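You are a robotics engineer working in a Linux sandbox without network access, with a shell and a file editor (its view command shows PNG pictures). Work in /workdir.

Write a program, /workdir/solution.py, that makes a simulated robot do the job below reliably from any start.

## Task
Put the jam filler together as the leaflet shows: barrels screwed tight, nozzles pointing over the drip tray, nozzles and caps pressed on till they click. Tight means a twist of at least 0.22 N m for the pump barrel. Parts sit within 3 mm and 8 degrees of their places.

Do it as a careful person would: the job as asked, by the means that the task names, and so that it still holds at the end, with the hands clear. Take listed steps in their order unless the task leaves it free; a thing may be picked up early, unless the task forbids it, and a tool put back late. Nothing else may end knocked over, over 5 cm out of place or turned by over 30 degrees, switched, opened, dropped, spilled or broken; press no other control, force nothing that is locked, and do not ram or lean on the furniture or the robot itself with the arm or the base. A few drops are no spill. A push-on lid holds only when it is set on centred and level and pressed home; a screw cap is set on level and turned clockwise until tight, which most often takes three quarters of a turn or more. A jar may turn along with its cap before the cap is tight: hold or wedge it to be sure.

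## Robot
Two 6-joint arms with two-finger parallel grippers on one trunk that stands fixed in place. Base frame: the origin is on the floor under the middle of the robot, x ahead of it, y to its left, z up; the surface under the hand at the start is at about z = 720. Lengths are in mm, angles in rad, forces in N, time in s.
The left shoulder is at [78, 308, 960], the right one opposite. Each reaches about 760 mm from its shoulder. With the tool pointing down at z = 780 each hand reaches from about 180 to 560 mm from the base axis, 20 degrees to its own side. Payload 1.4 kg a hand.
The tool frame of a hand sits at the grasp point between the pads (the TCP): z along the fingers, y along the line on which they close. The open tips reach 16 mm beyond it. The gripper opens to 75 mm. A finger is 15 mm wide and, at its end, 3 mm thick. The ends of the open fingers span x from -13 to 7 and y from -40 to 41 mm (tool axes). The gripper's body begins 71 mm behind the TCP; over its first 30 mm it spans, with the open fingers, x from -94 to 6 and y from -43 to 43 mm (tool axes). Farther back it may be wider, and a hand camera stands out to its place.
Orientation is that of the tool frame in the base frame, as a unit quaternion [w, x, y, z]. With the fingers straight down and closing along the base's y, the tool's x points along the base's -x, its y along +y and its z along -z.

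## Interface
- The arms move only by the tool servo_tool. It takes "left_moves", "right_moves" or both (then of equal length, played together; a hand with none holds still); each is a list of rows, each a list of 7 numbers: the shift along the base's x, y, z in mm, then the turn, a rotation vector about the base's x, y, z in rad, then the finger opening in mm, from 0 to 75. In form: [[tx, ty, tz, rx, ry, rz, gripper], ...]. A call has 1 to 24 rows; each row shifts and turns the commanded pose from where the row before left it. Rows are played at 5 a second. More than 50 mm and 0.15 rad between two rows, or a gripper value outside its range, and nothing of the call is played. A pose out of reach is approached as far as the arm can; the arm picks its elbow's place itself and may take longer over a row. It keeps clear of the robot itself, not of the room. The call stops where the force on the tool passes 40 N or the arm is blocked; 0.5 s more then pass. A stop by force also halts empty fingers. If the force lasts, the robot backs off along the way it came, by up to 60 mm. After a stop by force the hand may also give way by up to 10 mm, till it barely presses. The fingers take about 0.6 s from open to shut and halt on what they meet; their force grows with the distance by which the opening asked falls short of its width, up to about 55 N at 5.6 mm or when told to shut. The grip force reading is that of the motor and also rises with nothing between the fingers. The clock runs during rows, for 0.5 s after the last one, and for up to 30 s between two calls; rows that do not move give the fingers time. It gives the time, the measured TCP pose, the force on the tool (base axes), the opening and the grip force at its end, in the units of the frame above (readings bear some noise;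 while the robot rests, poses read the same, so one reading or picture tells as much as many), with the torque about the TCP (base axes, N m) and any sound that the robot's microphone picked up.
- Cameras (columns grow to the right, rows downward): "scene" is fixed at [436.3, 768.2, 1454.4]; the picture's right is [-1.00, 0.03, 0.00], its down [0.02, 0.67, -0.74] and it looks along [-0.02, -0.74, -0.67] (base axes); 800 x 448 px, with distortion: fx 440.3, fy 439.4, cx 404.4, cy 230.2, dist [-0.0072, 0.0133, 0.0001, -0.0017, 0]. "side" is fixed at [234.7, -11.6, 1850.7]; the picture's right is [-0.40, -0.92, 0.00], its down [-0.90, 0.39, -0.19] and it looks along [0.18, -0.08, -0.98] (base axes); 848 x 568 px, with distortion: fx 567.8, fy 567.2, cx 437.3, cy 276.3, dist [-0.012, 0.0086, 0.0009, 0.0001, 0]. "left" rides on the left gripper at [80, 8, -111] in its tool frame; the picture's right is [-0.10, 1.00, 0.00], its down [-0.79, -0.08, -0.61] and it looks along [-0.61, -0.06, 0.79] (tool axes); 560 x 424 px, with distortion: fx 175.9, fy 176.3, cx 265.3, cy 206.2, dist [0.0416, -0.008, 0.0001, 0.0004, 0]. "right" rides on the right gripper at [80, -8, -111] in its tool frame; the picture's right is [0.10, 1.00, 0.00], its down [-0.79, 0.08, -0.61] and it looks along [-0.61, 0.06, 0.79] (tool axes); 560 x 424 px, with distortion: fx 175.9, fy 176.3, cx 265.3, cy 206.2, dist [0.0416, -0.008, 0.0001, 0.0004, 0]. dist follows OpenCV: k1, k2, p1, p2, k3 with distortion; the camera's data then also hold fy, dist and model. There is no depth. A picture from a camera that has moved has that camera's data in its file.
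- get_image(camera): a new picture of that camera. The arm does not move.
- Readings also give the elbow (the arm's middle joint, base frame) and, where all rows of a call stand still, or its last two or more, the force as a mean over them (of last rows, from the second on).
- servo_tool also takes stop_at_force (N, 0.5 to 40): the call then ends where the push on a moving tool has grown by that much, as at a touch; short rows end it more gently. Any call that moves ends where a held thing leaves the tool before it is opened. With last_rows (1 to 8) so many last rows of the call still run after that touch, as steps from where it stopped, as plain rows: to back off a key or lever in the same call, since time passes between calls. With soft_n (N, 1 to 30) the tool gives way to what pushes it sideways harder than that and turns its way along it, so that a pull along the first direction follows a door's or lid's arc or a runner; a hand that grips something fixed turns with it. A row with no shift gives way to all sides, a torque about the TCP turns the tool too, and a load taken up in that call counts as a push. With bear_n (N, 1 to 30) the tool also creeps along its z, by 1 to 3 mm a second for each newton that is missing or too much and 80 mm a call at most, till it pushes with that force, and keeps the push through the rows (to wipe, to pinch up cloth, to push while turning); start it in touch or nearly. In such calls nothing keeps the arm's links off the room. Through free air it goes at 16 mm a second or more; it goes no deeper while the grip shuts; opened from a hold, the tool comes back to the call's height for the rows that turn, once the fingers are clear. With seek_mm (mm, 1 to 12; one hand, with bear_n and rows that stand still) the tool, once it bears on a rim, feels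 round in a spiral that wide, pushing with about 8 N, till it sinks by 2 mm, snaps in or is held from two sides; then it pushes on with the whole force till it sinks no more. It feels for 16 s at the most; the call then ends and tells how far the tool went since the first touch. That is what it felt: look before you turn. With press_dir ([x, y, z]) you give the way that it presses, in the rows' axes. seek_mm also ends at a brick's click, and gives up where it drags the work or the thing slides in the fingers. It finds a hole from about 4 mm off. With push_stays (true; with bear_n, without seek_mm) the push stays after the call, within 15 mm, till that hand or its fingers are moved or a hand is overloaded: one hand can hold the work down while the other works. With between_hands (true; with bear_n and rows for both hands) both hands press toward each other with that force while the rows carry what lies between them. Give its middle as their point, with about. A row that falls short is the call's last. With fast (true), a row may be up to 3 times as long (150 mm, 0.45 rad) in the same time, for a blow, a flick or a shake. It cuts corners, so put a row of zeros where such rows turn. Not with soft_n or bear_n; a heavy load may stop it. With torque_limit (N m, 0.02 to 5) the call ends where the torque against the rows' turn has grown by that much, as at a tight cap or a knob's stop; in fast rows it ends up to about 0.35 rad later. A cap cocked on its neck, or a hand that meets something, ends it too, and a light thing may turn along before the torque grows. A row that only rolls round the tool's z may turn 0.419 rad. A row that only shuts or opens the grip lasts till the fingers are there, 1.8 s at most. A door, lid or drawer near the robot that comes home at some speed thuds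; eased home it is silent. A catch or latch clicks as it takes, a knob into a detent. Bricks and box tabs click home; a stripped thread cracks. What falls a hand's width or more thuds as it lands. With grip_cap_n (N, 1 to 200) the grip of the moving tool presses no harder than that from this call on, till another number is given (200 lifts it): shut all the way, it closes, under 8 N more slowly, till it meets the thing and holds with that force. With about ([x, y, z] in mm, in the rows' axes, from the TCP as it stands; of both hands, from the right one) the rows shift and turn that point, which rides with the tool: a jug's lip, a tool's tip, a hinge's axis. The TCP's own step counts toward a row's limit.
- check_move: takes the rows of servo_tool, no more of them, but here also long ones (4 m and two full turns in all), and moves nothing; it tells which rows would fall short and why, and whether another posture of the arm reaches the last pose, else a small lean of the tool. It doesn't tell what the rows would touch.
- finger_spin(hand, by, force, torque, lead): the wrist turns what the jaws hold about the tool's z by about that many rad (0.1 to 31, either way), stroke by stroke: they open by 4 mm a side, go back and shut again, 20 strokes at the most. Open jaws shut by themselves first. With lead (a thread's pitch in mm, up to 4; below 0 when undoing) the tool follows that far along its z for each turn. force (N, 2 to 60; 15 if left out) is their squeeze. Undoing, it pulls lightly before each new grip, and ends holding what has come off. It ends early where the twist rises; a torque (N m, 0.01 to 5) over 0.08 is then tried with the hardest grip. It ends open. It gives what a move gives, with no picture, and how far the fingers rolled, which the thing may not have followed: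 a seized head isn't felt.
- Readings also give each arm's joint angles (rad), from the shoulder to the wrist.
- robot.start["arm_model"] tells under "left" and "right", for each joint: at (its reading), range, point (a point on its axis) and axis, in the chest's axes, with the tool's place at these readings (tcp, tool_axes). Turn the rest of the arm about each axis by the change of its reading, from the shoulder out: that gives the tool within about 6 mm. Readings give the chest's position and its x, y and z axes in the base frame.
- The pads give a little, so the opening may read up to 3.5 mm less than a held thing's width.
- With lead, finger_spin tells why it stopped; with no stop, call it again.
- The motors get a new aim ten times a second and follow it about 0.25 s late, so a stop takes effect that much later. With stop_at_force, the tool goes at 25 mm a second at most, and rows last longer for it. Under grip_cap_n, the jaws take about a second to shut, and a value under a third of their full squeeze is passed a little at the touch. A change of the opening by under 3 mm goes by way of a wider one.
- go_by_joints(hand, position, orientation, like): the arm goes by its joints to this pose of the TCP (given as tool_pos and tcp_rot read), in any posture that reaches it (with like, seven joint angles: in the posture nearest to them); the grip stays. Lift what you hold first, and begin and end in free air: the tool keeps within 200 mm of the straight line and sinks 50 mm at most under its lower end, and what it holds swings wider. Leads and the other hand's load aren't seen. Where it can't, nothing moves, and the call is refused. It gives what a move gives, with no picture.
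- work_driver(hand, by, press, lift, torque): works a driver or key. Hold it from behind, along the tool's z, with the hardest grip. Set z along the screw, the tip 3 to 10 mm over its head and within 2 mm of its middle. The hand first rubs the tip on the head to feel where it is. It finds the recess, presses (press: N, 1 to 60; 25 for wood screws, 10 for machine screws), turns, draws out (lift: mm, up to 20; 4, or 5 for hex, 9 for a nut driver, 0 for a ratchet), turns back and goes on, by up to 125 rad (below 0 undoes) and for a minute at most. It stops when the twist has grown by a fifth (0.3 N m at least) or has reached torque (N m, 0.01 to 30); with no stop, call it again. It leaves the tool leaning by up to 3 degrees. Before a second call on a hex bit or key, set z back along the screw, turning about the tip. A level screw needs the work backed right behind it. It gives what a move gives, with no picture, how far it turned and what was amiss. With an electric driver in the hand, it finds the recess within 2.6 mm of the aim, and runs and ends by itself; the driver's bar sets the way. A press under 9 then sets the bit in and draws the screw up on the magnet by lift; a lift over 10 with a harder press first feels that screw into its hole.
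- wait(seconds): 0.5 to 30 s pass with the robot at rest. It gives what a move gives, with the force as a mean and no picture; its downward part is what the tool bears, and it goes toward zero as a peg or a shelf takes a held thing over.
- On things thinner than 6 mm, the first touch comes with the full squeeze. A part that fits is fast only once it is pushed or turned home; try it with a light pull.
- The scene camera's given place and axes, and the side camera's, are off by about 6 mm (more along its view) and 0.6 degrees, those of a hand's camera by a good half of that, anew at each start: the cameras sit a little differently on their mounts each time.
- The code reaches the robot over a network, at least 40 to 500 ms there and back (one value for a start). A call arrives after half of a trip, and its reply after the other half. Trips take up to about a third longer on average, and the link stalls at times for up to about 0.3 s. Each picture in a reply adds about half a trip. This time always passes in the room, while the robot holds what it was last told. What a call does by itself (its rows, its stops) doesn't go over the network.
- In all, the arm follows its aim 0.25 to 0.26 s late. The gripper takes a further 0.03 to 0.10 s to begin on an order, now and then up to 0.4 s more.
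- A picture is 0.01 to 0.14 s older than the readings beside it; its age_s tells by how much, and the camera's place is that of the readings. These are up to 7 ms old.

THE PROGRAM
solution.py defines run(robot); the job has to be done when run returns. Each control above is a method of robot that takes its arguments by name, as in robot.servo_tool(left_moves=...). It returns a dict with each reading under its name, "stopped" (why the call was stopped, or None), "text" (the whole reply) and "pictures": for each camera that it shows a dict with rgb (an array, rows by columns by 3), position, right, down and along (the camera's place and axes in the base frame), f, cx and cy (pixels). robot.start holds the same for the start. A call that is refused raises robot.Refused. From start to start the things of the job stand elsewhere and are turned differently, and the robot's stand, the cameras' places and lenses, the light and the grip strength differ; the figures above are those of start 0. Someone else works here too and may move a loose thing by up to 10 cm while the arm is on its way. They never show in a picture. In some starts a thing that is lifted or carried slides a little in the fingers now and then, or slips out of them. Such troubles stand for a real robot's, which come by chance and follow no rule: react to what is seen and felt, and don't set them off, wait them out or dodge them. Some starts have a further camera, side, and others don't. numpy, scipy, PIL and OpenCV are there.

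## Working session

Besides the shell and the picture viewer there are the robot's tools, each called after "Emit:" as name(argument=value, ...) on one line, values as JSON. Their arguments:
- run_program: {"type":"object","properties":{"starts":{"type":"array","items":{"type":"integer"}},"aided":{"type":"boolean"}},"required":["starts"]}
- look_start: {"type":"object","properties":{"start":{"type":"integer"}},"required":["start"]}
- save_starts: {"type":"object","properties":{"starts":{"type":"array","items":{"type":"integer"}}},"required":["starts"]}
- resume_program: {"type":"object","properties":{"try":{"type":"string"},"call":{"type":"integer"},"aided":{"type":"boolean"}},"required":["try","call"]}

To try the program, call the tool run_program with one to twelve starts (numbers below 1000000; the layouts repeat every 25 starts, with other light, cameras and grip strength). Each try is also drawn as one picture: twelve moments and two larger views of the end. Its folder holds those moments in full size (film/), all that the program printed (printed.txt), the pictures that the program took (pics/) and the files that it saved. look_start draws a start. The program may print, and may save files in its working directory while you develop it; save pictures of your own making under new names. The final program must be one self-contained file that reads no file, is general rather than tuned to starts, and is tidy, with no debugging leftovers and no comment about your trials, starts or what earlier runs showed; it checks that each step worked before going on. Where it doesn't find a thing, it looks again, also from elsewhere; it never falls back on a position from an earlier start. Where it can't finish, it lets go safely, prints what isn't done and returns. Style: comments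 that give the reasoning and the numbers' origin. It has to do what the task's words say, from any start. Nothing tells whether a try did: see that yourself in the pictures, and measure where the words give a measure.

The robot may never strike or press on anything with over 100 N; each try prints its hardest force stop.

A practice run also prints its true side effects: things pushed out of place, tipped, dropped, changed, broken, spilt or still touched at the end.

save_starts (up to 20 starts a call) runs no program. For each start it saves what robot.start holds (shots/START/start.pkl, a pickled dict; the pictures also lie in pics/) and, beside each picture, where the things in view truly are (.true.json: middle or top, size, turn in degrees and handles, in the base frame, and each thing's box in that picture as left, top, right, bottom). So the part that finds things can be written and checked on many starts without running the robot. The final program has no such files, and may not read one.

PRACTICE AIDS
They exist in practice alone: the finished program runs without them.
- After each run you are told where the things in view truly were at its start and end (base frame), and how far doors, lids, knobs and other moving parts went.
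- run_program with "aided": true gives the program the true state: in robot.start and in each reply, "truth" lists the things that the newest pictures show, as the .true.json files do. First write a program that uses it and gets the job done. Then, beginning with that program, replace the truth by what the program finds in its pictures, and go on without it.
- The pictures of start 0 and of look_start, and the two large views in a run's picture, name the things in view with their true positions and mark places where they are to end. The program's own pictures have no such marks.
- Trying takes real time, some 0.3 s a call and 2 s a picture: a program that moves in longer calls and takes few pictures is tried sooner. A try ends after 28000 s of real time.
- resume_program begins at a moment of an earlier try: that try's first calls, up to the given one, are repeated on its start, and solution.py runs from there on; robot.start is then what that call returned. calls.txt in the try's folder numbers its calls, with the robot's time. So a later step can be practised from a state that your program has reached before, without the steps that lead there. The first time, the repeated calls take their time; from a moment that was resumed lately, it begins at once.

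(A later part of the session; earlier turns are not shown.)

```bash
cd /workdir; cat src/m4_find.py src/m6_arms.py
```

```text
from m3_world import *  #DEV


# --------------------------------------------------------------------------
# Finding things
# --------------------------------------------------------------------------

REACHABLE = (245.0, 830.0, -560.0, 700.0)       # the part of the table that is searched: x from, to, y from, to
GRID = 3.0                                      # mm; about a pixel or two in a view of the whole table
AMPLE = 25.0                                    # mm; more clearance than this is not worked out
STEEL_WORTH = 0.35                              # of an edge of steel, for which any clutter passes
HERE = np.zeros((1, 3))


def grid(xs, ys, z=0.0):
    return np.stack(np.meshgrid(xs, ys, [z], indexing="ij"), -1)[:, :, 0]


def cube(reach, step):
    return np.stack(np.meshgrid(*[np.arange(-reach, reach + step / 2, step)] * 3), -1).reshape(-1, 3)


def on_table(x, y, yaw=0.0):
    return shift(x, y, TABLE) @ turn(2, yaw)


def laid(kind, attitude):
    """The pose of a thing turned like that, with its middle over the origin and its lowest point at height 0."""
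    shape, pose = SHAPES[kind], shift(-attitude[:3, 3]) @ attitude
    return shift(*-apply(pose, shape.ball[0])[:2], -apply(pose, shape.corners)[:, 2].min()) @ pose


def around(pose, reach):
    return pose[0, 3] - reach, pose[0, 3] + reach, pose[1, 3] - reach, pose[1, 3] + reach


def best_views(world, views, point, count):
    """The views that show this point largest."""
    def coarseness(view):
        eye = view.pose[:3, 3]
        shown = view.project(point)[1] and not world.hidden(eye, point[None], world.things + view.robot)[0]
        return norm(eye - point) / view.focal[0] + 9 * (not shown)

    return sorted(views, key=coarseness)[:count]


def edge_scores(world, views, thing, offsets=HERE, alone=False):
    """The share of the thing's outline that the views show, with the thing shifted by each offset.
    A very short outline proves little."""
    got, due, length = np.zeros((3, len(offsets)))
    for view in views:
        e = world.edges(view, [thing], alone)
        stride = 1 + len(e.point) // 70
        for paint in np.unique(e.paint):
            pick = np.flatnonzero(e.paint == paint)[::stride]
            uv, seen = view.project(e.point[pick] + offsets[:, None])
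            slope, normal = view.slopes(paint, uv), e.normal[pick].astype(np.float32)
            across = -(slope[..., 0] * normal[:, 0] + slope[..., 1] * normal[:, 1])
            along = np.abs(slope[..., 0] * normal[:, 1] - slope[..., 1] * normal[:, 0])
            clear = np.clip((np.abs(across) if paint == STEEL else across) - along, 0, None)
            worth, shown = STEEL_WORTH if paint == STEEL else 1, (0.3 + 0.7 * seen) @ e.weight[pick] * stride
            got += worth * (clear / (clear + 0.03)) @ e.weight[pick] * stride
            due += worth * shown
            length += shown
    return got / (due + 1e-9) * length / (length + 6)


def colour_votes(world, views, paint, points, against=0.1, backdrop=()):
    """For each point, how much the views that can see it agree that it has this paint, with so many votes against.
    A view has no vote where one of the backdrop's things lies behind the point."""
    got, due = np.zeros(len(points)), np.full(len(points), against)
    for view in views:
        eye, (uv, seen) = view.pose[:3, 3], view.project(points)
        amount = view.colour(paint, uv)
        seen[seen] = ~world.hidden(eye, points[seen], world.things + view.robot)
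        seen[seen] = ~world.hidden(eye, eye + 5 * (points[seen] - eye), backdrop)
        got += amount * seen
        due += seen
    return got / due


def by_colour(world, views, kind, area, count):
    """Places in the area where the kind's spots have their colour, and its surroundings have not."""
    shape = SHAPES[kind]
    pad = norm(shape.spots[:, :2]).max() + 20
    places = grid(np.arange(area[0] - pad, area[1] + pad, GRID), np.arange(area[2] - pad, area[3] + pad, GRID),
                  TABLE + shape.spots[0, 2])
    votes = np.vstack([colour_votes(world, views, shape.paint, rows.reshape(-1, 3)).reshape(rows.shape[:2])
                       for rows in np.array_split(places, 1 + places.size // 100000)]).astype(np.float32)
    half = int(pad / GRID)
    cells = grid(*[np.arange(-half, half + 1) * GRID] * 2)
    yaws = np.arange(1 if kind in ROUND else 48 if kind in ("rack", "nozzle") else 24) * np.pi / 24
    best, which = np.full(votes.shape, -1, np.float32), np.zeros(votes.shape)
    for yaw in yaws:
        gap = norm(cells[:, :, None, :2] - apply(turn(2, yaw), shape.spots)[:, :2]).min(2)
        inside, outside = gap < GRID, (gap > 15) & (gap < 19)
        score = cv2.filter2D(votes, -1, inside / inside.sum() - 0.7 * outside / outside.sum())
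        which[score > best], best = yaw, np.maximum(score, best)
    peaks = np.argwhere((best == cv2.dilate(best, np.ones((9, 9)))) & (best > 0.35))
    peaks = sorted(map(tuple, peaks), key=lambda p: -best[p])
    return [(on_table(*places[p][:2], which[p]), best[p]) for p in peaks
            if area[0] <= places[p][0] <= area[1] and area[2] <= places[p][1] <= area[3]][:count]


def by_edges(world, views, kind, area, count, attitudes=(np.eye(4),)):
    """Places in the area where the kind's outline shows. The outline is drawn anew for each 100 mm tile."""
    found = []
    tile = grid(*[np.arange(-16, 17) * GRID] * 2)
    for x in np.arange(area[0] + 48, area[1] + 48, 33 * GRID):
        for y in np.arange(area[2] + 48, area[3] + 48, 33 * GRID):
            near = sorted(views, key=lambda v: norm(v.pose[:3, 3] - (x, y, TABLE)) / v.focal[0]
                          + 9 * ~v.project(np.array([x, y, TABLE]))[1])[:4]
            for pose in on_table(x, y) @ attitudes:
                score = edge_scores(world, near, Thing(kind, pose), tile.reshape(-1, 3), True).reshape(tile.shape[:2])
                for p in map(tuple, np.argwhere(score == cv2.dilate(score, np.ones((11, 11))))):
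                    found.append((shift(tile[p]) @ pose, score[p]))
    kept, middle = [], SHAPES[kind].ball[0]
    for pose, score in sorted(found, key=lambda f: -f[1])[:30 * count * len(attitudes)]:
        if len(kept) < count and all(norm(apply(pose - other, middle)) > 12 for other, _ in kept) and not overlaps(
                world, Thing(kind, pose)):
            kept.append((pose, score))
    return kept


def gaps(world, points, radii, things):
    """For each row of balls, its least distance from the things."""
    least = np.full(len(points), AMPLE)
    for thing in things:
        pose = world.pose(thing)
        middle, size = thing.shape.ball
        row, ball = np.nonzero(norm(points - apply(pose, middle)) < size + radii + AMPLE)
        if len(row):
            np.minimum.at(least, row, thing.shape.distance(apply(inv(pose), points[row, ball])) - radii[ball])
    return least


def overlaps(world, thing):
    """Whether the thing would stand in something that is already known."""
    pose = world.pose(thing)
    inner = apply(pose, (thing.shape.corners - thing.shape.ball[0]) * 0.7 + thing.shape.ball[0])
    for other in world.things:
        back = inv(world.pose(other))
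        if other is not thing and other.kind != "room" and other.holder not in HANDS and (
                other.shape.distance(apply(back, inner)).min() < -1
                or norm((back @ pose)[:3, 3]) < 15 and other.kind == thing.kind):
            return True
    return False


def refine(world, views, thing, reach):
    """The best score that the thing's outline gets near its pose, and the pose that gets it."""
    steps = np.arange(-reach, reach + 1, GRID / 2)
    offsets = grid(steps, steps).reshape(-1, 3)
    pose, own = world.pose(thing), thing.pose
    best = (-1.0, pose)
    for yaw in [0.0] if thing.kind in ROUND and lean_of(pose) < 0.1 else (0.0, -0.04, 0.04, -0.08, 0.08):
        turned = stepped(pose, np.array([0, 0, 0, 0, 0, yaw]))
        thing.pose = inv(world.pose(thing.holder)) @ turned
        score = edge_scores(world, views, thing, offsets)
        best = max(best, (score.max(), shift(offsets[score.argmax()]) @ turned), key=lambda b: b[0])
    thing.pose = own
    return best


def candidates(world, views, kind, area, count):
    """Likely poses of upright things of this kind in the area, as (score, pose), the best first.
    The score is that of the outline, less where the colour is poor."""
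    if len(SHAPES[kind].spots):
        rough = [(pose, min(colour + 0.2, 1)) for pose, colour in by_colour(world, views, kind, area, count + 3)]
    elif kind in ROUND:
        rough = [(pose, 1) for pose, _ in by_edges(world, views, kind, area, count + 8)]
    else:
        rough = [(pose, 1) for pose, _ in by_edges(world, views, kind, area, count + 2, turn(2, np.radians(range(-9, 10, 3))))]
    fine = [(*refine(world, views, Thing(kind, pose), 9), colour) for pose, colour in rough]
    return sorted(((score * colour, pose) for score, pose, colour in fine), key=lambda c: -c[0])


# ---- things that have fallen, and may lie any way on anything

def blobs(world, views, kind, count):
    """Points over the table, up to the filler's height, that have the kind's paint and belong to nothing known,
    each with how much of that paint there is."""
    shape = SHAPES[kind]
    layer = grid(np.arange(*REACHABLE[:2], 4), np.arange(*REACHABLE[2:], 4), TABLE).reshape(-1, 3)
    points = np.vstack([p[sum(view.colour(shape.paint, view.project(p)[0]) for view in views) > 1]
                        for p in (layer + z * UP for z in range(3, 175, 5))])
    alike = [t for t in world.things if shape.paint in t.shape.edges[:, 16] and t.kind != "barrel"]
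    points = points[(gaps(world, points[:, None], np.zeros(1), alike) > 5) & indoors(world, points)]
    weight = np.clip(colour_votes(world, views, shape.paint, points, 0.7, alike) - 0.4, 0, None) ** 2
    found, size = [], 2 * norm(shape.spots - shape.core).max() + 15
    while weight.any() and len(found) < count:
        own = weight * (norm(points - points[weight.argmax()]) < size)
        found.append((own @ points / own.sum(), own.sum()))
        weight = weight - own
    return found


def indoors(world, points):
    """Which points are not within the leaflet, the tarts or the walls; those are drawn a little too large."""
    return gaps(world, points[:, None], np.zeros(1), [t for t in world.things if t.kind == "room"]) > -8


def support_gap(world, kind, pose):
    """How far a thing floats over whatever is nearest (below zero: how far it reaches into it)."""
    corners = apply(pose, SHAPES[kind].corners)
    others = [t for t in world.things if t.kind != "room" and t.holder not in HANDS]
    return min(corners[:, 2].min() - TABLE, gaps(world, corners[None], np.zeros(len(corners)), others)[0])


def any_way_up(world, views, kind, point):
    """The score and the likeliest pose of a thing with its core near this point. All things that aren't round
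    are long in x and come to rest with that about level, so a roll and a yaw will do to begin with."""
    shape, views = SHAPES[kind], best_views(world, views, point, 3)

    def best_of(poses, offsets, alone=False):
        for pose in poses:
            above = offsets[offsets[:, 2] + apply(pose, shape.corners)[:, 2].min() > TABLE - 2.5]
            if len(above):
                score = edge_scores(world, views, Thing(kind, pose), above, alone)
                yield score.max(), shift(above[score.argmax()]) @ pose

    # The steps are to move the farthest corner by some 6 mm, so that its edges are still met.
    step = np.clip(6 / norm(shape.corners - shape.core).max(), 0.13, 0.4)
    rolls = np.linspace(0, 2 * np.pi, 4 * int(np.pi / 2 / max(step, 0.26)), endpoint=False)
    attitudes = np.vstack([turn(2, np.linspace(0, 2 * np.pi, int(2 * np.pi * (np.sin(roll) if kind in ROUND else 1) / step) + 1,
                                               endpoint=False)) @ turn(0, roll)
                           for roll in rolls if kind not in ROUND or roll < 3.15])
    rough = sorted(best_of(shift(point) @ attitudes @ shift(-shape.core), cube(9, 3), True), key=lambda f: -f[0])
    fine = [(0.0, shift(point))]
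    for _, pose in rough[:6]:
        for size in (0.7 * step, 0.3 * step):
            spins = [motion(np.r_[0, 0, 0, spin]) for spin in cube(size, size) if kind not in ROUND or abs(spin[2]) < 0.01]
            score, pose = max(best_of(pose @ shift(shape.core) @ spins @ shift(-shape.core), cube(3, 1.5)), key=lambda f: f[0])
        fine.append((score - 0.03 * max(abs(support_gap(world, kind, pose)) - 3, 0), pose))
    return max(fine, key=lambda f: f[0])


def suspects(world, views, kind):
    """Points where a missing thing may have its core, the likeliest first. It is less likely far from where it was lost."""
    shape, lost = SHAPES[kind], world.lost.get(kind)
    if len(shape.spots):
        found = [(point, amount ** 0.2) for point, amount in blobs(world, views, kind, 8) if amount > 0.2]
    else:
        found = [(pose, score) for score, pose in candidates(world, views, kind, REACHABLE, 2)]
        if lost is not None:
            # The things without paint roll on their sides; the barrel's collar makes that a little over a right angle.
            area = np.clip(around(lost, 240), np.repeat(REACHABLE[::2], 2), np.repeat(REACHABLE[1::2], 2))
            found += by_edges(world, views, kind, area, 30, turn(2, np.arange(24) * np.pi / 12) @ laid(kind, turn(1, 1.6)))
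        found = [(apply(pose, shape.core), score) for pose, score in found if score > 0.2]
    kept = []
    for point, _ in sorted(found, key=lambda f: -f[1] / (1 if lost is None else 1 + norm(f[0][:2] - lost[:2, 3]) / 600)):
        if indoors(world, point[None])[0] and all(norm(point - other) > 15 for other in kept):
            kept.append(point)
    return kept
from m5_plan import *  #DEV
from contextlib import suppress


# --------------------------------------------------------------------------
# Driving the robot
# --------------------------------------------------------------------------

class Trouble(Exception):
    """A step didn't work out."""


TRIM = np.array([7.0] * 3 + [0.05] * 3)       # twice the most that friction keeps the tool from its command
TOUCH = 16.0                                  # N; twice the most that friction shows as a force in free air
BORNE = 6.5                                   # N; more than it shows upward
VERBOSE = True  #DEV


class Arms:
    """Moves the hands to true poses, and keeps the world model up with what the robot reads and sees."""

    def __init__(self, robot):
        self.robot, self.world = robot, World()
        self.reading, self.clicks = {}, 0
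        self.note(robot.start)
        self.command = dict(self.reading)       # rows count from the commanded pose, so it is kept track of
        self.drift = dict.fromkeys(HANDS, 0.0)  # mm by which that may have come to differ from the robot's own sum
        self.opening = dict.fromkeys(HANDS, 75.0)
        pictures = robot.start["pictures"]
        for hand in HANDS:
            self.world.mount[hand] = inv(self.reading[hand]) @ camera_pose(pictures[hand])
            self.world.parking[hand] = parking(self.world, hand, camera_pose(pictures["scene"])[:3, 3])

    def note(self, reply):
        self.reply = reply
        self.clicks += "snap" in (reply.get("heard") or "")
        for hand in HANDS:
            self.reading[hand] = pose = shift(reply[hand + "_tool_pos"])
            pose[:3, :3] = Rotation.from_quat(np.roll(reply[hand + "_tcp_rot"], -1)).as_matrix()
            self.world.read(hand, pose)
            self.world.width[hand] = reply[hand + "_width"]

    def force(self, hand):
        return np.array(self.reply[hand + "_ft_force"], float)

    def play(self, hand, poses, opening=None, **options):
        """Play commanded poses, one a row. Returns why that was stopped, or None."""
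        self.opening[hand] = self.opening[hand] if opening is None else float(opening)
        fine = [self.command[hand]]
        for pose in poses:
            start, step = fine[-1], between(fine[-1], pose)
            count = int(max(norm(step[:3]) / 49, norm(step[3:]) / 0.149)) + 1       # the longest row allowed
            fine += [stepped(start, step * (i + 1) / count) for i in range(count)]
        for i in range(1, len(fine), 24):
            way = np.array([self.command[hand], *fine[i:i + 24]])
            width = self.world.width[hand]
            before = self.reading[hand], self.reply["time_s"], self.drift[hand] > 4.9  #DEV
            rows = [[*step, self.opening[hand]] for step in between(way[:-1], way[1:]).round(5).tolist()]
            try:
                self.note(self.robot.servo_tool(**{hand + "_moves": rows}, **options))
            except self.robot.Refused as refusal:
                raise Trouble(f"a move of the {hand} hand was refused: {refusal}") from None
            self.command[hand] = way[-1]
            self.drift[hand] += 0.05 * len(rows)
            self.robot.moved(hand, way, before, self.reading[hand], self.reply, options)  #DEV
            short = "out of reach" in self.reply["text"]
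            if short: self.robot.log("   short", [l for l in self.reply["text"].split("\n") if "out of reach" in l][0][-110:])  #DEV
            if self.reply["stopped"] or short or "bear_n" in options:
                self.command[hand] = self.reading[hand]
                self.drift[hand] += 5
            load = self.world.load(hand)
            if load and not self.opening[hand] and (
                    self.world.width[hand] < width / 2 or "left the tool" in (self.reply["stopped"] or "")):
                self.world.forget(load)
                raise Trouble(f"the {load.kind} slipped out of the fingers")
            if self.reply["stopped"]:
                return self.reply["stopped"]
            if short:
                return "out of reach" if norm((fine[-1] - self.reading[hand])[:3, 3]) > 10 else None

    def follow(self, hand, corners, pace=35.0, **options):
        """Go through joint angles by rows of pace mm at most, easing into each corner since the arm lags."""
        poses, q = [], inverse(hand, self.command[hand])[0]
        for goal in corners:
            fine = forward(hand, np.linspace(q, goal, 21))
            steps = between(fine[:-1], fine[1:])
            size = 20 * max(norm(steps[:, :3]).max() / pace, norm(steps[:, 3:]).max() / 0.13)
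            if size > 0.01 or goal is corners[-1]:
                count = int(size) + 1
                shares = np.r_[np.arange(1, count), count - 0.3, count] / count
                poses += list(forward(hand, q + shares[:, None] * (goal - q)))
            q = goal
        return self.play(hand, poses, **options)

    def aim_for(self, hand, pose):
        """The command that brings the tool to a true pose."""
        q, room = self.world.joints_for(hand, pose)
        if room < -0.12:
            raise Trouble(f"the {hand} hand can't reach there")
        return forward(hand, q)

    def line(self, hand, pose, pace=20.0, **options):
        """Go straight to a true pose. Returns why that was stopped, or None."""
        start = self.command[hand]
        step = between(start, self.aim_for(hand, pose))
        count = int(max(norm(step[:3]) / pace, norm(step[3:]) / 0.1)) + 1
        return self.play(hand, [stepped(start, step * (i + 1) / count) for i in range(count)], **options)

    def home_in(self, hand, pose, points, tolerance, trim=np.zeros(6)):
        """Bring these points of the tool to where the pose has them. Friction leaves the joints 2 to 4 mm
        short, and they jump as far when reversed, so small corrections only hunt. But the same way down
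        ends within 0.5 mm of the same spot: the hand comes down anew each time, its command trimmed
        by most of the last miss. Returns the trim, which also holds for the way further down."""
        for i in range(6):
            way = [self.aim_for(hand, shift(0, 0, height) @ stepped(pose, trim)) for height in (12, 8, 4, 0)]
            if self.play(hand, way) or norm(self.force(hand)) > TOUCH:
                raise Trouble(f"the {hand} hand met something")
            now = self.world.tool(hand)
            miss = apply(pose, points) - apply(now, points)
            borne = self.force(hand)[2] > BORNE
            if borne:
                miss[:, 2] = 3
            spin = 0.6 * between(now, pose)[3:]
            lever = pose[:3, :3] @ np.mean(points, 0)
            gain = (0.8, 0.8, 0.4 if i and not borne else 0.8)      # the height scatters by 2 mm from round to round
            trim = np.clip(trim + np.r_[gain * miss.mean(0) - np.cross(spin, lever), spin], -TRIM, TRIM)
            self.robot.log("     .", miss.round(1).tolist(), "borne" if borne else "") if VERBOSE else 0  #DEV
            if norm(miss[:, :2]).max() < tolerance and np.abs(miss[:, 2]).max() < 2:
                break
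        self.robot.log("    home", i + 1, miss.round(1).tolist(), trim[:3], f"q3 {self.world.joints[hand][2]:.2f}")  #DEV
        return trim

    def go(self, hand, pose, **options):
        """Go straight to a true pose, where nothing should stop the hand."""
        stopped = self.line(hand, pose, **options)
        if stopped or norm(self.force(hand)) > TOUCH:
            raise Trouble(f"the {hand} hand met something")

    def rise(self, hand, height, **options):
        """Go straight up, and back toward the shoulder where the arm is too short for that."""
        pose = shift(0, 0, height) @ self.world.tool(hand)
        self.go(hand, self.world.pose_at(hand, within_reach(self.world, hand, pose, 0.02)), **options)
        self.anchor(hand)

    def lower(self, hand, pose, trim=np.zeros(6)):
        """Go down to a true pose, or till something bears the hand. Friction can leave it 8 mm above its command.
        The arm gives 1 mm for 1.5 N, so short ways need no guard against force."""
        for extra in (0, 3, 6, 9):
            height = self.world.tool(hand)[2, 3] - pose[2, 3]
            if height < 1.5 or extra and self.force(hand)[2] > BORNE:
                break
            guard = {"stop_at_force": 9} if height > 14 else {}
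            self.line(hand, shift(0, 0, -extra) @ stepped(pose, trim), pace=5 if guard else 3, **guard)

    def rest(self, hand):
        """Stop pushing: aim at where the hand is."""
        self.play(hand, [self.reading[hand]])

    def stay(self, hand, rows=1, **options):
        return self.play(hand, [self.command[hand]] * rows, **options)

    def anchor(self, hand):
        """Make the commanded pose known again; go_by_joints alone takes an absolute one. Free air only."""
        if self.drift[hand] > 2:
            pose = self.command[hand]
            with suppress(self.robot.Refused):      # at the very end of its reach; the guess has to do then
                self.note(self.robot.go_by_joints(
                    hand=hand, position=pose[:3, 3].tolist(),
                    orientation=np.roll(Rotation.from_matrix(pose[:3, :3]).as_quat(), 1).tolist(),
                    like=np.insert(inverse(hand, pose)[0], 2, 0).tolist()))
                self.drift[hand] = 0.0

    def travel(self, hand, pose, opening=None):
        """Go to a true pose over everything that stands about, with the other arm out of the way."""
        self.park(other_hand(hand))
        self.cross(hand, pose, opening)

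    def cross(self, hand, pose, opening=None):
        load = self.world.load(hand)
        wide = self.world.width[hand] if load else max(self.opening[hand], opening or 0)
        corners = route(self.world, hand, pose, wide, load)
        if self.follow(hand, list(corners[1:]), opening=opening):
            raise Trouble(f"the {hand} hand met something on its way")
        self.anchor(hand)

    def park(self, hand):
        pose = self.world.parking[hand].pose
        if norm((self.world.tool(hand) - pose)[:3, 3]) > 60:
            self.cross(hand, pose)

    def picture(self, camera):
        return self.world.new_view(camera, self.robot.get_image(camera=camera)["pictures"][camera])
```

Emit:
run_program(starts=[175,176,177], aided=true)

```text
start 175: the program ran to its end; ended at 968 s after 351 calls; force stops 0; side effects: none; picture: runs/026_start175/film.png
truly, at the start (base frame, mm): drip tray middle [428.0, -446.0, 729.0], turned 161.0 degrees; pump valve middle [651.0, 127.0, 730.0], turned 143.0 degrees; seal ring middle [562.0, 221.0, 724.0], turned 20.0 degrees; piston middle [477.0, 92.0, 769.0], turned -19.0 degrees; pump valve middle [653.0, 61.0, 730.0], turned 76.0 degrees; seal ring middle [642.0, 222.0, 724.0], turned -45.0 degrees; piston middle [580.0, 140.0, 769.0], turned 22.0 degrees; push bar middle [349.0, -51.0, 732.0], turned -97.0 degrees; jam hopper middle [643.0, -284.0, 787.0], turned -77.0 degrees; follower plate middle [419.0, -278.0, 750.0], turned 171.0 degrees; hopper lid middle [578.0, 357.0, 736.0], turned -137.0 degrees; pump barrel middle [674.0, -129.0, 755.0], turned -10.0 degrees; piston cap middle [410.0, 259.0, 731.0], turned -8.0 degrees; filling nozzle middle [531.0, -253.0, 747.0], turned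 -77.0 degrees; pump barrel middle [347.0, 246.0, 755.0], turned -29.0 degrees; piston cap middle [340.0, -274.0, 731.0], turned 107.0 degrees
truly, at the end (base frame, mm): drip tray middle [428.0, -446.0, 729.0], turned 161.0 degrees; pump valve middle [391.0, 179.0, 730.0], turned -179.0 degrees; seal ring middle [562.0, 221.0, 724.0], turned 20.0 degrees; piston middle [477.0, 92.0, 769.0], turned -19.0 degrees; pump valve middle [653.0, 61.0, 730.0], turned 76.0 degrees; seal ring middle [642.0, 222.0, 724.0], turned -45.0 degrees; piston middle [580.0, 140.0, 769.0], turned 22.0 degrees; push bar middle [351.0, -35.0, 732.0], turned -83.0 degrees; jam hopper middle [640.0, -176.0, 768.0], turned -146.0 degrees; follower plate middle [419.0, -278.0, 750.0], turned 171.0 degrees; hopper lid middle [578.0, 357.0, 736.0], turned -137.0 degrees; pump barrel middle [676.0, -126.0, 755.0], turned -11.0 degrees; piston cap middle [410.0, 259.0, 731.0], turned -8.0 degrees; filling nozzle middle [533.0, -260.0, 747.0], turned -63.0 degrees; pump barrel middle [347.0, 246.0, 755.0], turned -29.0 degrees; piston cap middle [490.0, -127.0, 776.0], turned 114.0 degrees

start 176: the program crashed; ended at 972 s after 403 calls; force stops 0; side effects: filler barrel0 on the floor; filler valve1 on the floor; filler bar is still touched; picture: runs/026_start176/film.png
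truly, at the start (base frame, mm): drip tray middle [369.0, -256.0, 729.0], turned -89.0 degrees; pump valve middle [589.0, 124.0, 730.0], turned 113.0 degrees; seal ring middle [600.0, 286.0, 724.0], turned 9.0 degrees; piston middle [529.0, 280.0, 769.0], turned -9.0 degrees; pump valve middle [338.0, 189.0, 730.0], turned 88.0 degrees; seal ring middle [463.0, 145.0, 724.0], turned 75.0 degrees; piston middle [669.0, 217.0, 769.0], turned -102.0 degrees; push bar middle [334.0, -38.0, 732.0], turned -83.0 degrees; jam hopper middle [650.0, -264.0, 787.0], turned -94.0 degrees; follower plate middle [455.0, -304.0, 750.0], turned -93.0 degrees; hopper lid middle [507.0, 412.0, 736.0], turned 106.0 degrees; pump barrel middle [440.0, 221.0, 755.0], turned -25.0 degrees; piston cap middle [534.0, 164.0, 731.0], turned 0.0 degrees; filling nozzle middle [552.0, -202.0, 747.0], turned -94.0 degrees; pump barrel middle [666.0, 122.0, 755.0], turned 154.0 degrees; piston cap middle [346.0, 103.0, 731.0], turned 73.0 degrees
truly, at the end (base frame, mm): drip tray middle [369.0, -256.0, 729.0], turned -89.0 degrees; pump valve middle [529.0, 78.0, 730.0], turned 106.0 degrees; seal ring middle [600.0, 286.0, 724.0], turned 9.0 degrees; piston middle [529.0, 280.0, 769.0], turned -9.0 degrees; pump valve middle [306.0, 64.0, 10.0], turned 36.0 degrees; seal ring middle [451.0, 158.0, 724.0], turned 89.0 degrees; piston middle [669.0, 217.0, 769.0], turned -102.0 degrees; push bar middle [353.0, -49.0, 851.0], turned -84.0 degrees; jam hopper middle [700.0, -121.0, 772.0], turned -84.0 degrees; follower plate middle [455.0, -304.0, 750.0], turned -93.0 degrees; hopper lid middle [507.0, 412.0, 736.0], turned 106.0 degrees; pump barrel middle [365.0, 172.0, 23.0], turned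 -77.0 degrees; piston cap middle [534.0, 164.0, 731.0], turned 0.0 degrees; filling nozzle middle [552.0, -202.0, 747.0], turned -94.0 degrees; pump barrel middle [666.0, 122.0, 755.0], turned 154.0 degrees; piston cap middle [533.0, -13.0, 776.0], turned 41.0 degrees
Traceback (most recent call last):
  File "solution.py", line 10, in run
    job.arms.robot.checkpoint(job,k); job.test(next(x for x in STEPS if x.kind==k),rng)
                                      ~~~~~~~~^^^^^^^^^^^^^^^^^^^^^^^^^^^^^^^^^^^^^^^^^
  File "/workdir/dev/droptest.py", line 18, in test
    try: s.drop(step,rng); trouble=Trouble('dropped')
         ~~~~~~^^^^^^^^^^
  File "/workdir/dev/droptest.py", line 14, in drop
    A.note(A.robot.servo_tool(**{h+'_moves':np.round(rows,4).tolist()})); A.command[h]=A.reading[h]; A.drift[h]+=5; A.opening[h]=75.
           ~~~~~~~~~~~~~~~~~~^^^^^^^^^^^^^^^^^^^^^^^^^^^^^^^^^^^^^^^^^^
  File "/workdir/dev/rig.py", line 13, in call
    r=getattr(s.r,name)(**k); s.n+=1; pickle.dump((name,k,s.slim(r)),s.f); s.f.flush()
Refused: row 1 steps farther than a row can; nothing moved

start 177: the program ran to its end; ended at 1152 s after 452 calls; force stops 0; side effects: filler piston0 on the floor; picture: runs/026_start177/film.png
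truly, at the start (base frame, mm): drip tray middle [361.0, -215.0, 729.0], turned -90.0 degrees; pump valve middle [634.0, 246.0, 730.0], turned 67.0 degrees; seal ring middle [328.0, 100.0, 724.0], turned -172.0 degrees; piston middle [616.0, 294.0, 769.0], turned -93.0 degrees; pump valve middle [310.0, -8.0, 730.0], turned -178.0 degrees; seal ring middle [489.0, 323.0, 724.0], turned 113.0 degrees; piston middle [644.0, 148.0, 769.0], turned 90.0 degrees; push bar middle [351.0, -17.0, 732.0], turned -89.0 degrees; jam hopper middle [645.0, -249.0, 787.0], turned -101.0 degrees; follower plate middle [446.0, -203.0, 750.0], turned -95.0 degrees; hopper lid middle [353.0, 411.0, 736.0], turned -92.0 degrees; pump barrel middle [359.0, 230.0, 755.0], turned 88.0 degrees; piston cap middle [554.0, 191.0, 731.0], turned 10.0 degrees; filling nozzle middle [555.0, -175.0, 747.0], turned -101.0 degrees; pump barrel middle [447.0, 207.0, 755.0], turned -84.0 degrees; piston cap middle [296.0, -163.0, 731.0], turned -168.0 degrees
truly, at the end (base frame, mm): drip tray middle [361.0, -215.0, 729.0], turned -90.0 degrees; pump valve middle [635.0, 247.0, 730.0], turned 67.0 degrees; seal ring middle [465.0, 52.0, 776.0], turned -168.0 degrees; piston middle [241.0, 385.0, 11.0], turned 178.0 degrees; pump valve middle [377.0, 17.0, 730.0], turned 61.0 degrees; seal ring middle [489.0, 323.0, 724.0], turned 113.0 degrees; piston middle [651.0, 151.0, 769.0], turned 84.0 degrees; push bar middle [351.0, -17.0, 732.0], turned -89.0 degrees; jam hopper middle [645.0, -249.0, 787.0], turned -101.0 degrees; follower plate middle [446.0, -203.0, 750.0], turned -95.0 degrees; hopper lid middle [353.0, 411.0, 736.0], turned -92.0 degrees; pump barrel middle [359.0, 230.0, 755.0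], turned 88.0 degrees; piston cap middle [540.0, 151.0, 731.0], turned -71.0 degrees; filling nozzle middle [555.0, -175.0, 747.0], turned -101.0 degrees; pump barrel middle [454.0, 179.0, 755.0], turned -166.0 degrees; piston cap middle [296.0, -163.0, 731.0], turned -168.0 degrees
```

```bash
cd /workdir; grep -v '^[0-9]*      \.\|    home\|   find\|vantage' runs/026_start175/log.txt | cut -c1-220
```

```text
0    mount left [ 0.  0. -2.] [ 0.2  0.2 -2.5]
0    mount right [-1.  5.  1.] [-1.   5.   0.6]
24    trace base 0.65
24    trace rack 0.64
24    trace base 0.65
24    trace rack 0.64
24 == cp 1
26 ELBOW 0 [0.202, 1.0, 0.0, 0.494, 1.276, 1.527, 0.012] [575.8, -186.3, 942.1]
28 ELBOW 1 [0.202, 1.0, 0.0, 0.494, 1.278, 1.527, 0.012] [575.7, -186.3, 941.9]
30 ELBOW 2 [0.202, 1.0, 0.0, 0.49, 1.279, 1.527, 0.012] [575.5, -186.0, 941.8]
32 ELBOW 3 [0.201, 1.005, 0.0, 0.483, 1.283, 1.527, 0.01] [576.0, -186.8, 941.7]
32 == cp valve
32 ### 3 valve left tilt 30 cost 3.1 at [650.2 127.5 720. ] lean 0 
46    heard thud
46 DROPPED valve [544.6  35.6 859.9]
59    trace base 0.66
59    trace rack 0.61
59    valve 0.0 0.0
59    enter valve 40/0.00 lean 0 [514.   12.1 771.9] 
59    valve 0.0 0.0
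59    enter valve 22/0.00 lean 0 [ 513.7 -109.4  774.7] 
59    suspects valve [[580.0, 66.0, 730.0]]
66    close valve fallen 0.63 standing [0.61]
66    enter valve 61/0.67 lean 0 [580.2  66.  730.2] d[ 0.8 -1. ] z0 tilt0
66 TROUBLE after survey 0 [([581.0, 65.0, 730.0], [720.0, 740.0], 0), ([653.0, 61.0, 730.0], [720.0, 740.0], 0)]
66 ### 3 valve left tilt 30 cost 4.3 at [580.2  66.  720.1] lean 0 
81   brought t162 off[-0.7  2.4] z92.1 lean[-0.2  0.3] part 18/0.96 filler 0.77/121 L0 F[0.0, 0.4, 1.1] w12.0  | d[ 0.5 -0.4] z91 tilt1
86   put down t170 off[-35.6 227.6] z1.4 lean[ 0.1 -0.1] part 18/0.96 filler 0.54/44 L0 F[0.0, 0.7, 5.4] w12.0  | d[0.7 0.4] z0 tilt1
89 TROUBLE RESULT stood [([391.0, 179.0, 730.0], [720.0, 740.0], 0), ([653.0, 61.0, 730.0], [720.0, 740.0], 0)]
89 == cp cap
89 ### 12 cap right tilt 30 cost 0.7 at [ 338.3 -273.3  720.3] lean 0 
105    heard thud
105 DROPPED cap [512.8 -81.4 948.8]
118    trace base 0.64
118    trace rack 0.59
118    enter cap 41/0.25 lean 0 [512.3   9.8 878. ] 
118    enter cap 76/0.07 lean 0 [ 514.3 -108.6  880. ] 
118    suspects cap [[490.0, -128.0, 775.0], [670.0, -128.0, 789.0], [490.0, -116.0, 789.0], [511.0, -111.0, 783.0], [414.0, -400.0, 735.0]]
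122    close cap fallen 0.64 standing []
122    enter cap 56/0.71 lean 180 [ 488.9 -127.1  773.9] d[1.1 0.1] z45 tilt0
122 TROUBLE after survey 0 [([410.0, 259.0, 731.0], [720.0, 742.0], 0), ([490.0, -127.0, 776.0], [765.0, 787.0], 0)]
122 TROUBLE there is no way to get the cap to its place [([410.0, 259.0, 731.0], [720.0, 742.0], 0), ([490.0, -127.0, 776.0], [765.0, 787.0], 0)]
122 TROUBLE RESULT failed [([410.0, 259.0, 731.0], [720.0, 742.0], 0), ([490.0, -127.0, 776.0], [765.0, 787.0], 0)]
124 == cp hopper
124 ### 14 hopper right tilt 35 cost 0.9 at [ 641.3 -284.   727.8] lean 0 
136    out of rack [-1.4 -0.2 -3.6] 0.63/16 [ 0.  -2.1 -0.5  0.7  0.1 -0.7]
138 DROPPED hopper [599.7 -77.8 956.4]
152    trace base 0.66
152    trace rack 0.50
152    enter hopper 255/0.21 lean 0 [586.1 -49.2 824.7] 
152    enter hopper 219/0.17 lean 1 [ 640.8 -283.8  786.3] 
152    suspects hopper [[751.0, 11.0, 767.0], [743.0, -10.0, 779.0], [745.0, -37.0, 767.0], [565.0, -271.0, 767.0], [748.0, 68.0, 767.0]]
161    close hopper fallen 0.48 standing [0.34]
161    enter hopper 98/0.78 lean 81 [753.7  10.9 764.6] 
161 TROUBLE after survey 0 [([640.0, -176.0, 768.0], [690.0, 846.0], 71)]
161 ### 14 hopper left tilt 40 cost 1.8 at [768.4 -45.6 755.6] lean 81 
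167   LOW hopper part 59/0.47 filler 0.00/0 L0 refined 0.46 [  4.5 -19.5] 
173   LOW hopper part 67/0.43 filler 0.00/0 L0 refined 0.44 [15. -3.] 
176 TROUBLE the hopper wasn't gripped as meant [([640.0, -176.0, 768.0], [690.0, 846.0], 71)]
190    trace base 0.66
190    trace rack 0.47
190    weak hopper 83/0.37 
190 TROUBLE after survey 1 [([640.0, -176.0, 768.0], [690.0, 846.0], 71)]
190 ### 14 hopper left tilt 45 cost 2.3 at [767.9 -44.1 756. ] lean 81 
194   LOW hopper part 58/0.36 filler 0.00/0 L0 refined 0.55 [ 0.  10.5] 
194 TROUBLE the hopper isn't where it was [([640.0, -176.0, 768.0], [690.0, 846.0], 71)]
209    trace base 0.67
209    trace rack 0.44
209    traced rack 0.49 [0. 0. 0. 0. 0. 0.]
209    enter hopper 211/0.23 lean 1 [586.4 -49.9 824. ] 
209    enter hopper 150/0.19 lean 0 [ 640.4 -283.2  786.5] 
209    suspects hopper [[751.0, 9.0, 767.0], [751.0, 63.0, 767.0], [740.0, -11.0, 779.0], [280.0, 205.0, 779.0], [293.0, 228.0, 779.0]]
218    close hopper fallen 0.48 standing [0.34]
218    enter hopper 103/0.74 lean 85 [750.7  11.7 767.5] 
218 TROUBLE after survey 2 [([640.0, -176.0, 768.0], [690.0, 846.0], 71)]
218 ### 14 hopper right tilt -50 cost 7.9 at [751.5  70.5 762.4] lean 85 
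222    gone? None hopper 23/0.12 0.27 
222 TROUBLE the hopper isn't where it was [([640.0, -176.0, 768.0], [690.0, 846.0], 71)]
222 TROUBLE RESULT failed [([640.0, -176.0, 768.0], [690.0, 846.0], 71)]
224 == cp nozzle
224 ### 1 nozzle right tilt 10 cost 0.1 at [ 555.1 -247.1  729.3] lean 0 
226   LOW nozzle part 41/0.46 filler 0.74/161 L0 refined 0.61 [0. 0.] d[ 3.5 -3.9] z10 tilt0
226    gone? right barrel 16/0.01 0.13 d[3.5 3.1] z0 tilt0
226 TROUBLE the barrel isn't where it was [([533.0, -260.0, 747.0], [730.0, 764.0], 0)]
238    trace base 0.64
238    trace rack 0.51
238    weak barrel 113/0.42 d[3.5 3.1] z0 tilt0
238 TROUBLE after survey 0 [([533.0, -260.0, 747.0], [730.0, 764.0], 0)]
238 TROUBLE the nozzle isn't to be seen [([533.0, -260.0, 747.0], [730.0, 764.0], 0)]
249    trace base 0.66
249    trace rack 0.47
249 TROUBLE after survey 1 [([533.0, -260.0, 747.0], [730.0, 764.0], 0)]
249 TROUBLE the nozzle isn't to be seen [([533.0, -260.0, 747.0], [730.0, 764.0], 0)]
260    trace base 0.62
260    trace rack 0.55
260    weak barrel 64/0.39 d[3.5 3.1] z0 tilt0
260 TROUBLE after survey 2 [([533.0, -260.0, 747.0], [730.0, 764.0], 0)]
260 TROUBLE the nozzle isn't to be seen [([533.0, -260.0, 747.0], [730.0, 764.0], 0)]
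260 TROUBLE RESULT failed [([533.0, -260.0, 747.0], [730.0, 764.0], 0)]
262 == cp bar
262 ### 11 bar right tilt 25 cost 0.7 at [348.3 -49.8 720.1] lean 0 
275    heard thud
275 DROPPED bar [431.7 -40.5 904.1]
288    trace base 0.65
288    trace rack 0.49
288    enter bar 238/0.10 lean 2 [514.6 -49.8 873.7] 
288    suspects bar [[601.0, 521.0, 762.0], [549.0, -240.0, 764.0], [554.0, 219.0, 735.0], [568.0, -335.0, 768.0]]
294    close bar fallen 0.00 standing []
300    close bar fallen 0.28 standing []
300    enter bar 181/0.33 lean 79 [ 555.3 -241.9  756.7] 
306    close bar fallen 0.30 standing [0.09]
306    enter bar 143/0.34 lean 173 [545.5 222.7 735.1] 
312    close bar fallen 0.21 standing []
328    trace base 0.63
328    trace rack 0.56
328    weak barrel 320/0.39 d[3.6 3.1] z0 tilt0
328    enter bar 561/0.11 lean 1 [514.5 -49.4 873.7] 
328    suspects bar [[599.0, 568.0, 762.0], [530.0, 565.0, 765.0], [454.0, 561.0, 756.0], [639.0, 219.0, 733.0], [580.0, -350.0, 766.0]]
335    close bar fallen 0.00 standing []
339    close bar fallen 0.00 standing []
344    close bar fallen 0.11 standing []
349    close bar fallen 0.31 standing [0.09]
349    enter bar 157/0.36 lean 110 [637.6 215.1 732.3] 
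349 TROUBLE after survey 0 [([351.0, -35.0, 732.0], [720.0, 744.0], 180)]
349 TROUBLE missing [([351.0, -35.0, 732.0], [720.0, 744.0], 180)]
349 TROUBLE RESULT failed [([351.0, -35.0, 732.0], [720.0, 744.0], 180)]
351 END cpu 378.881546165
```

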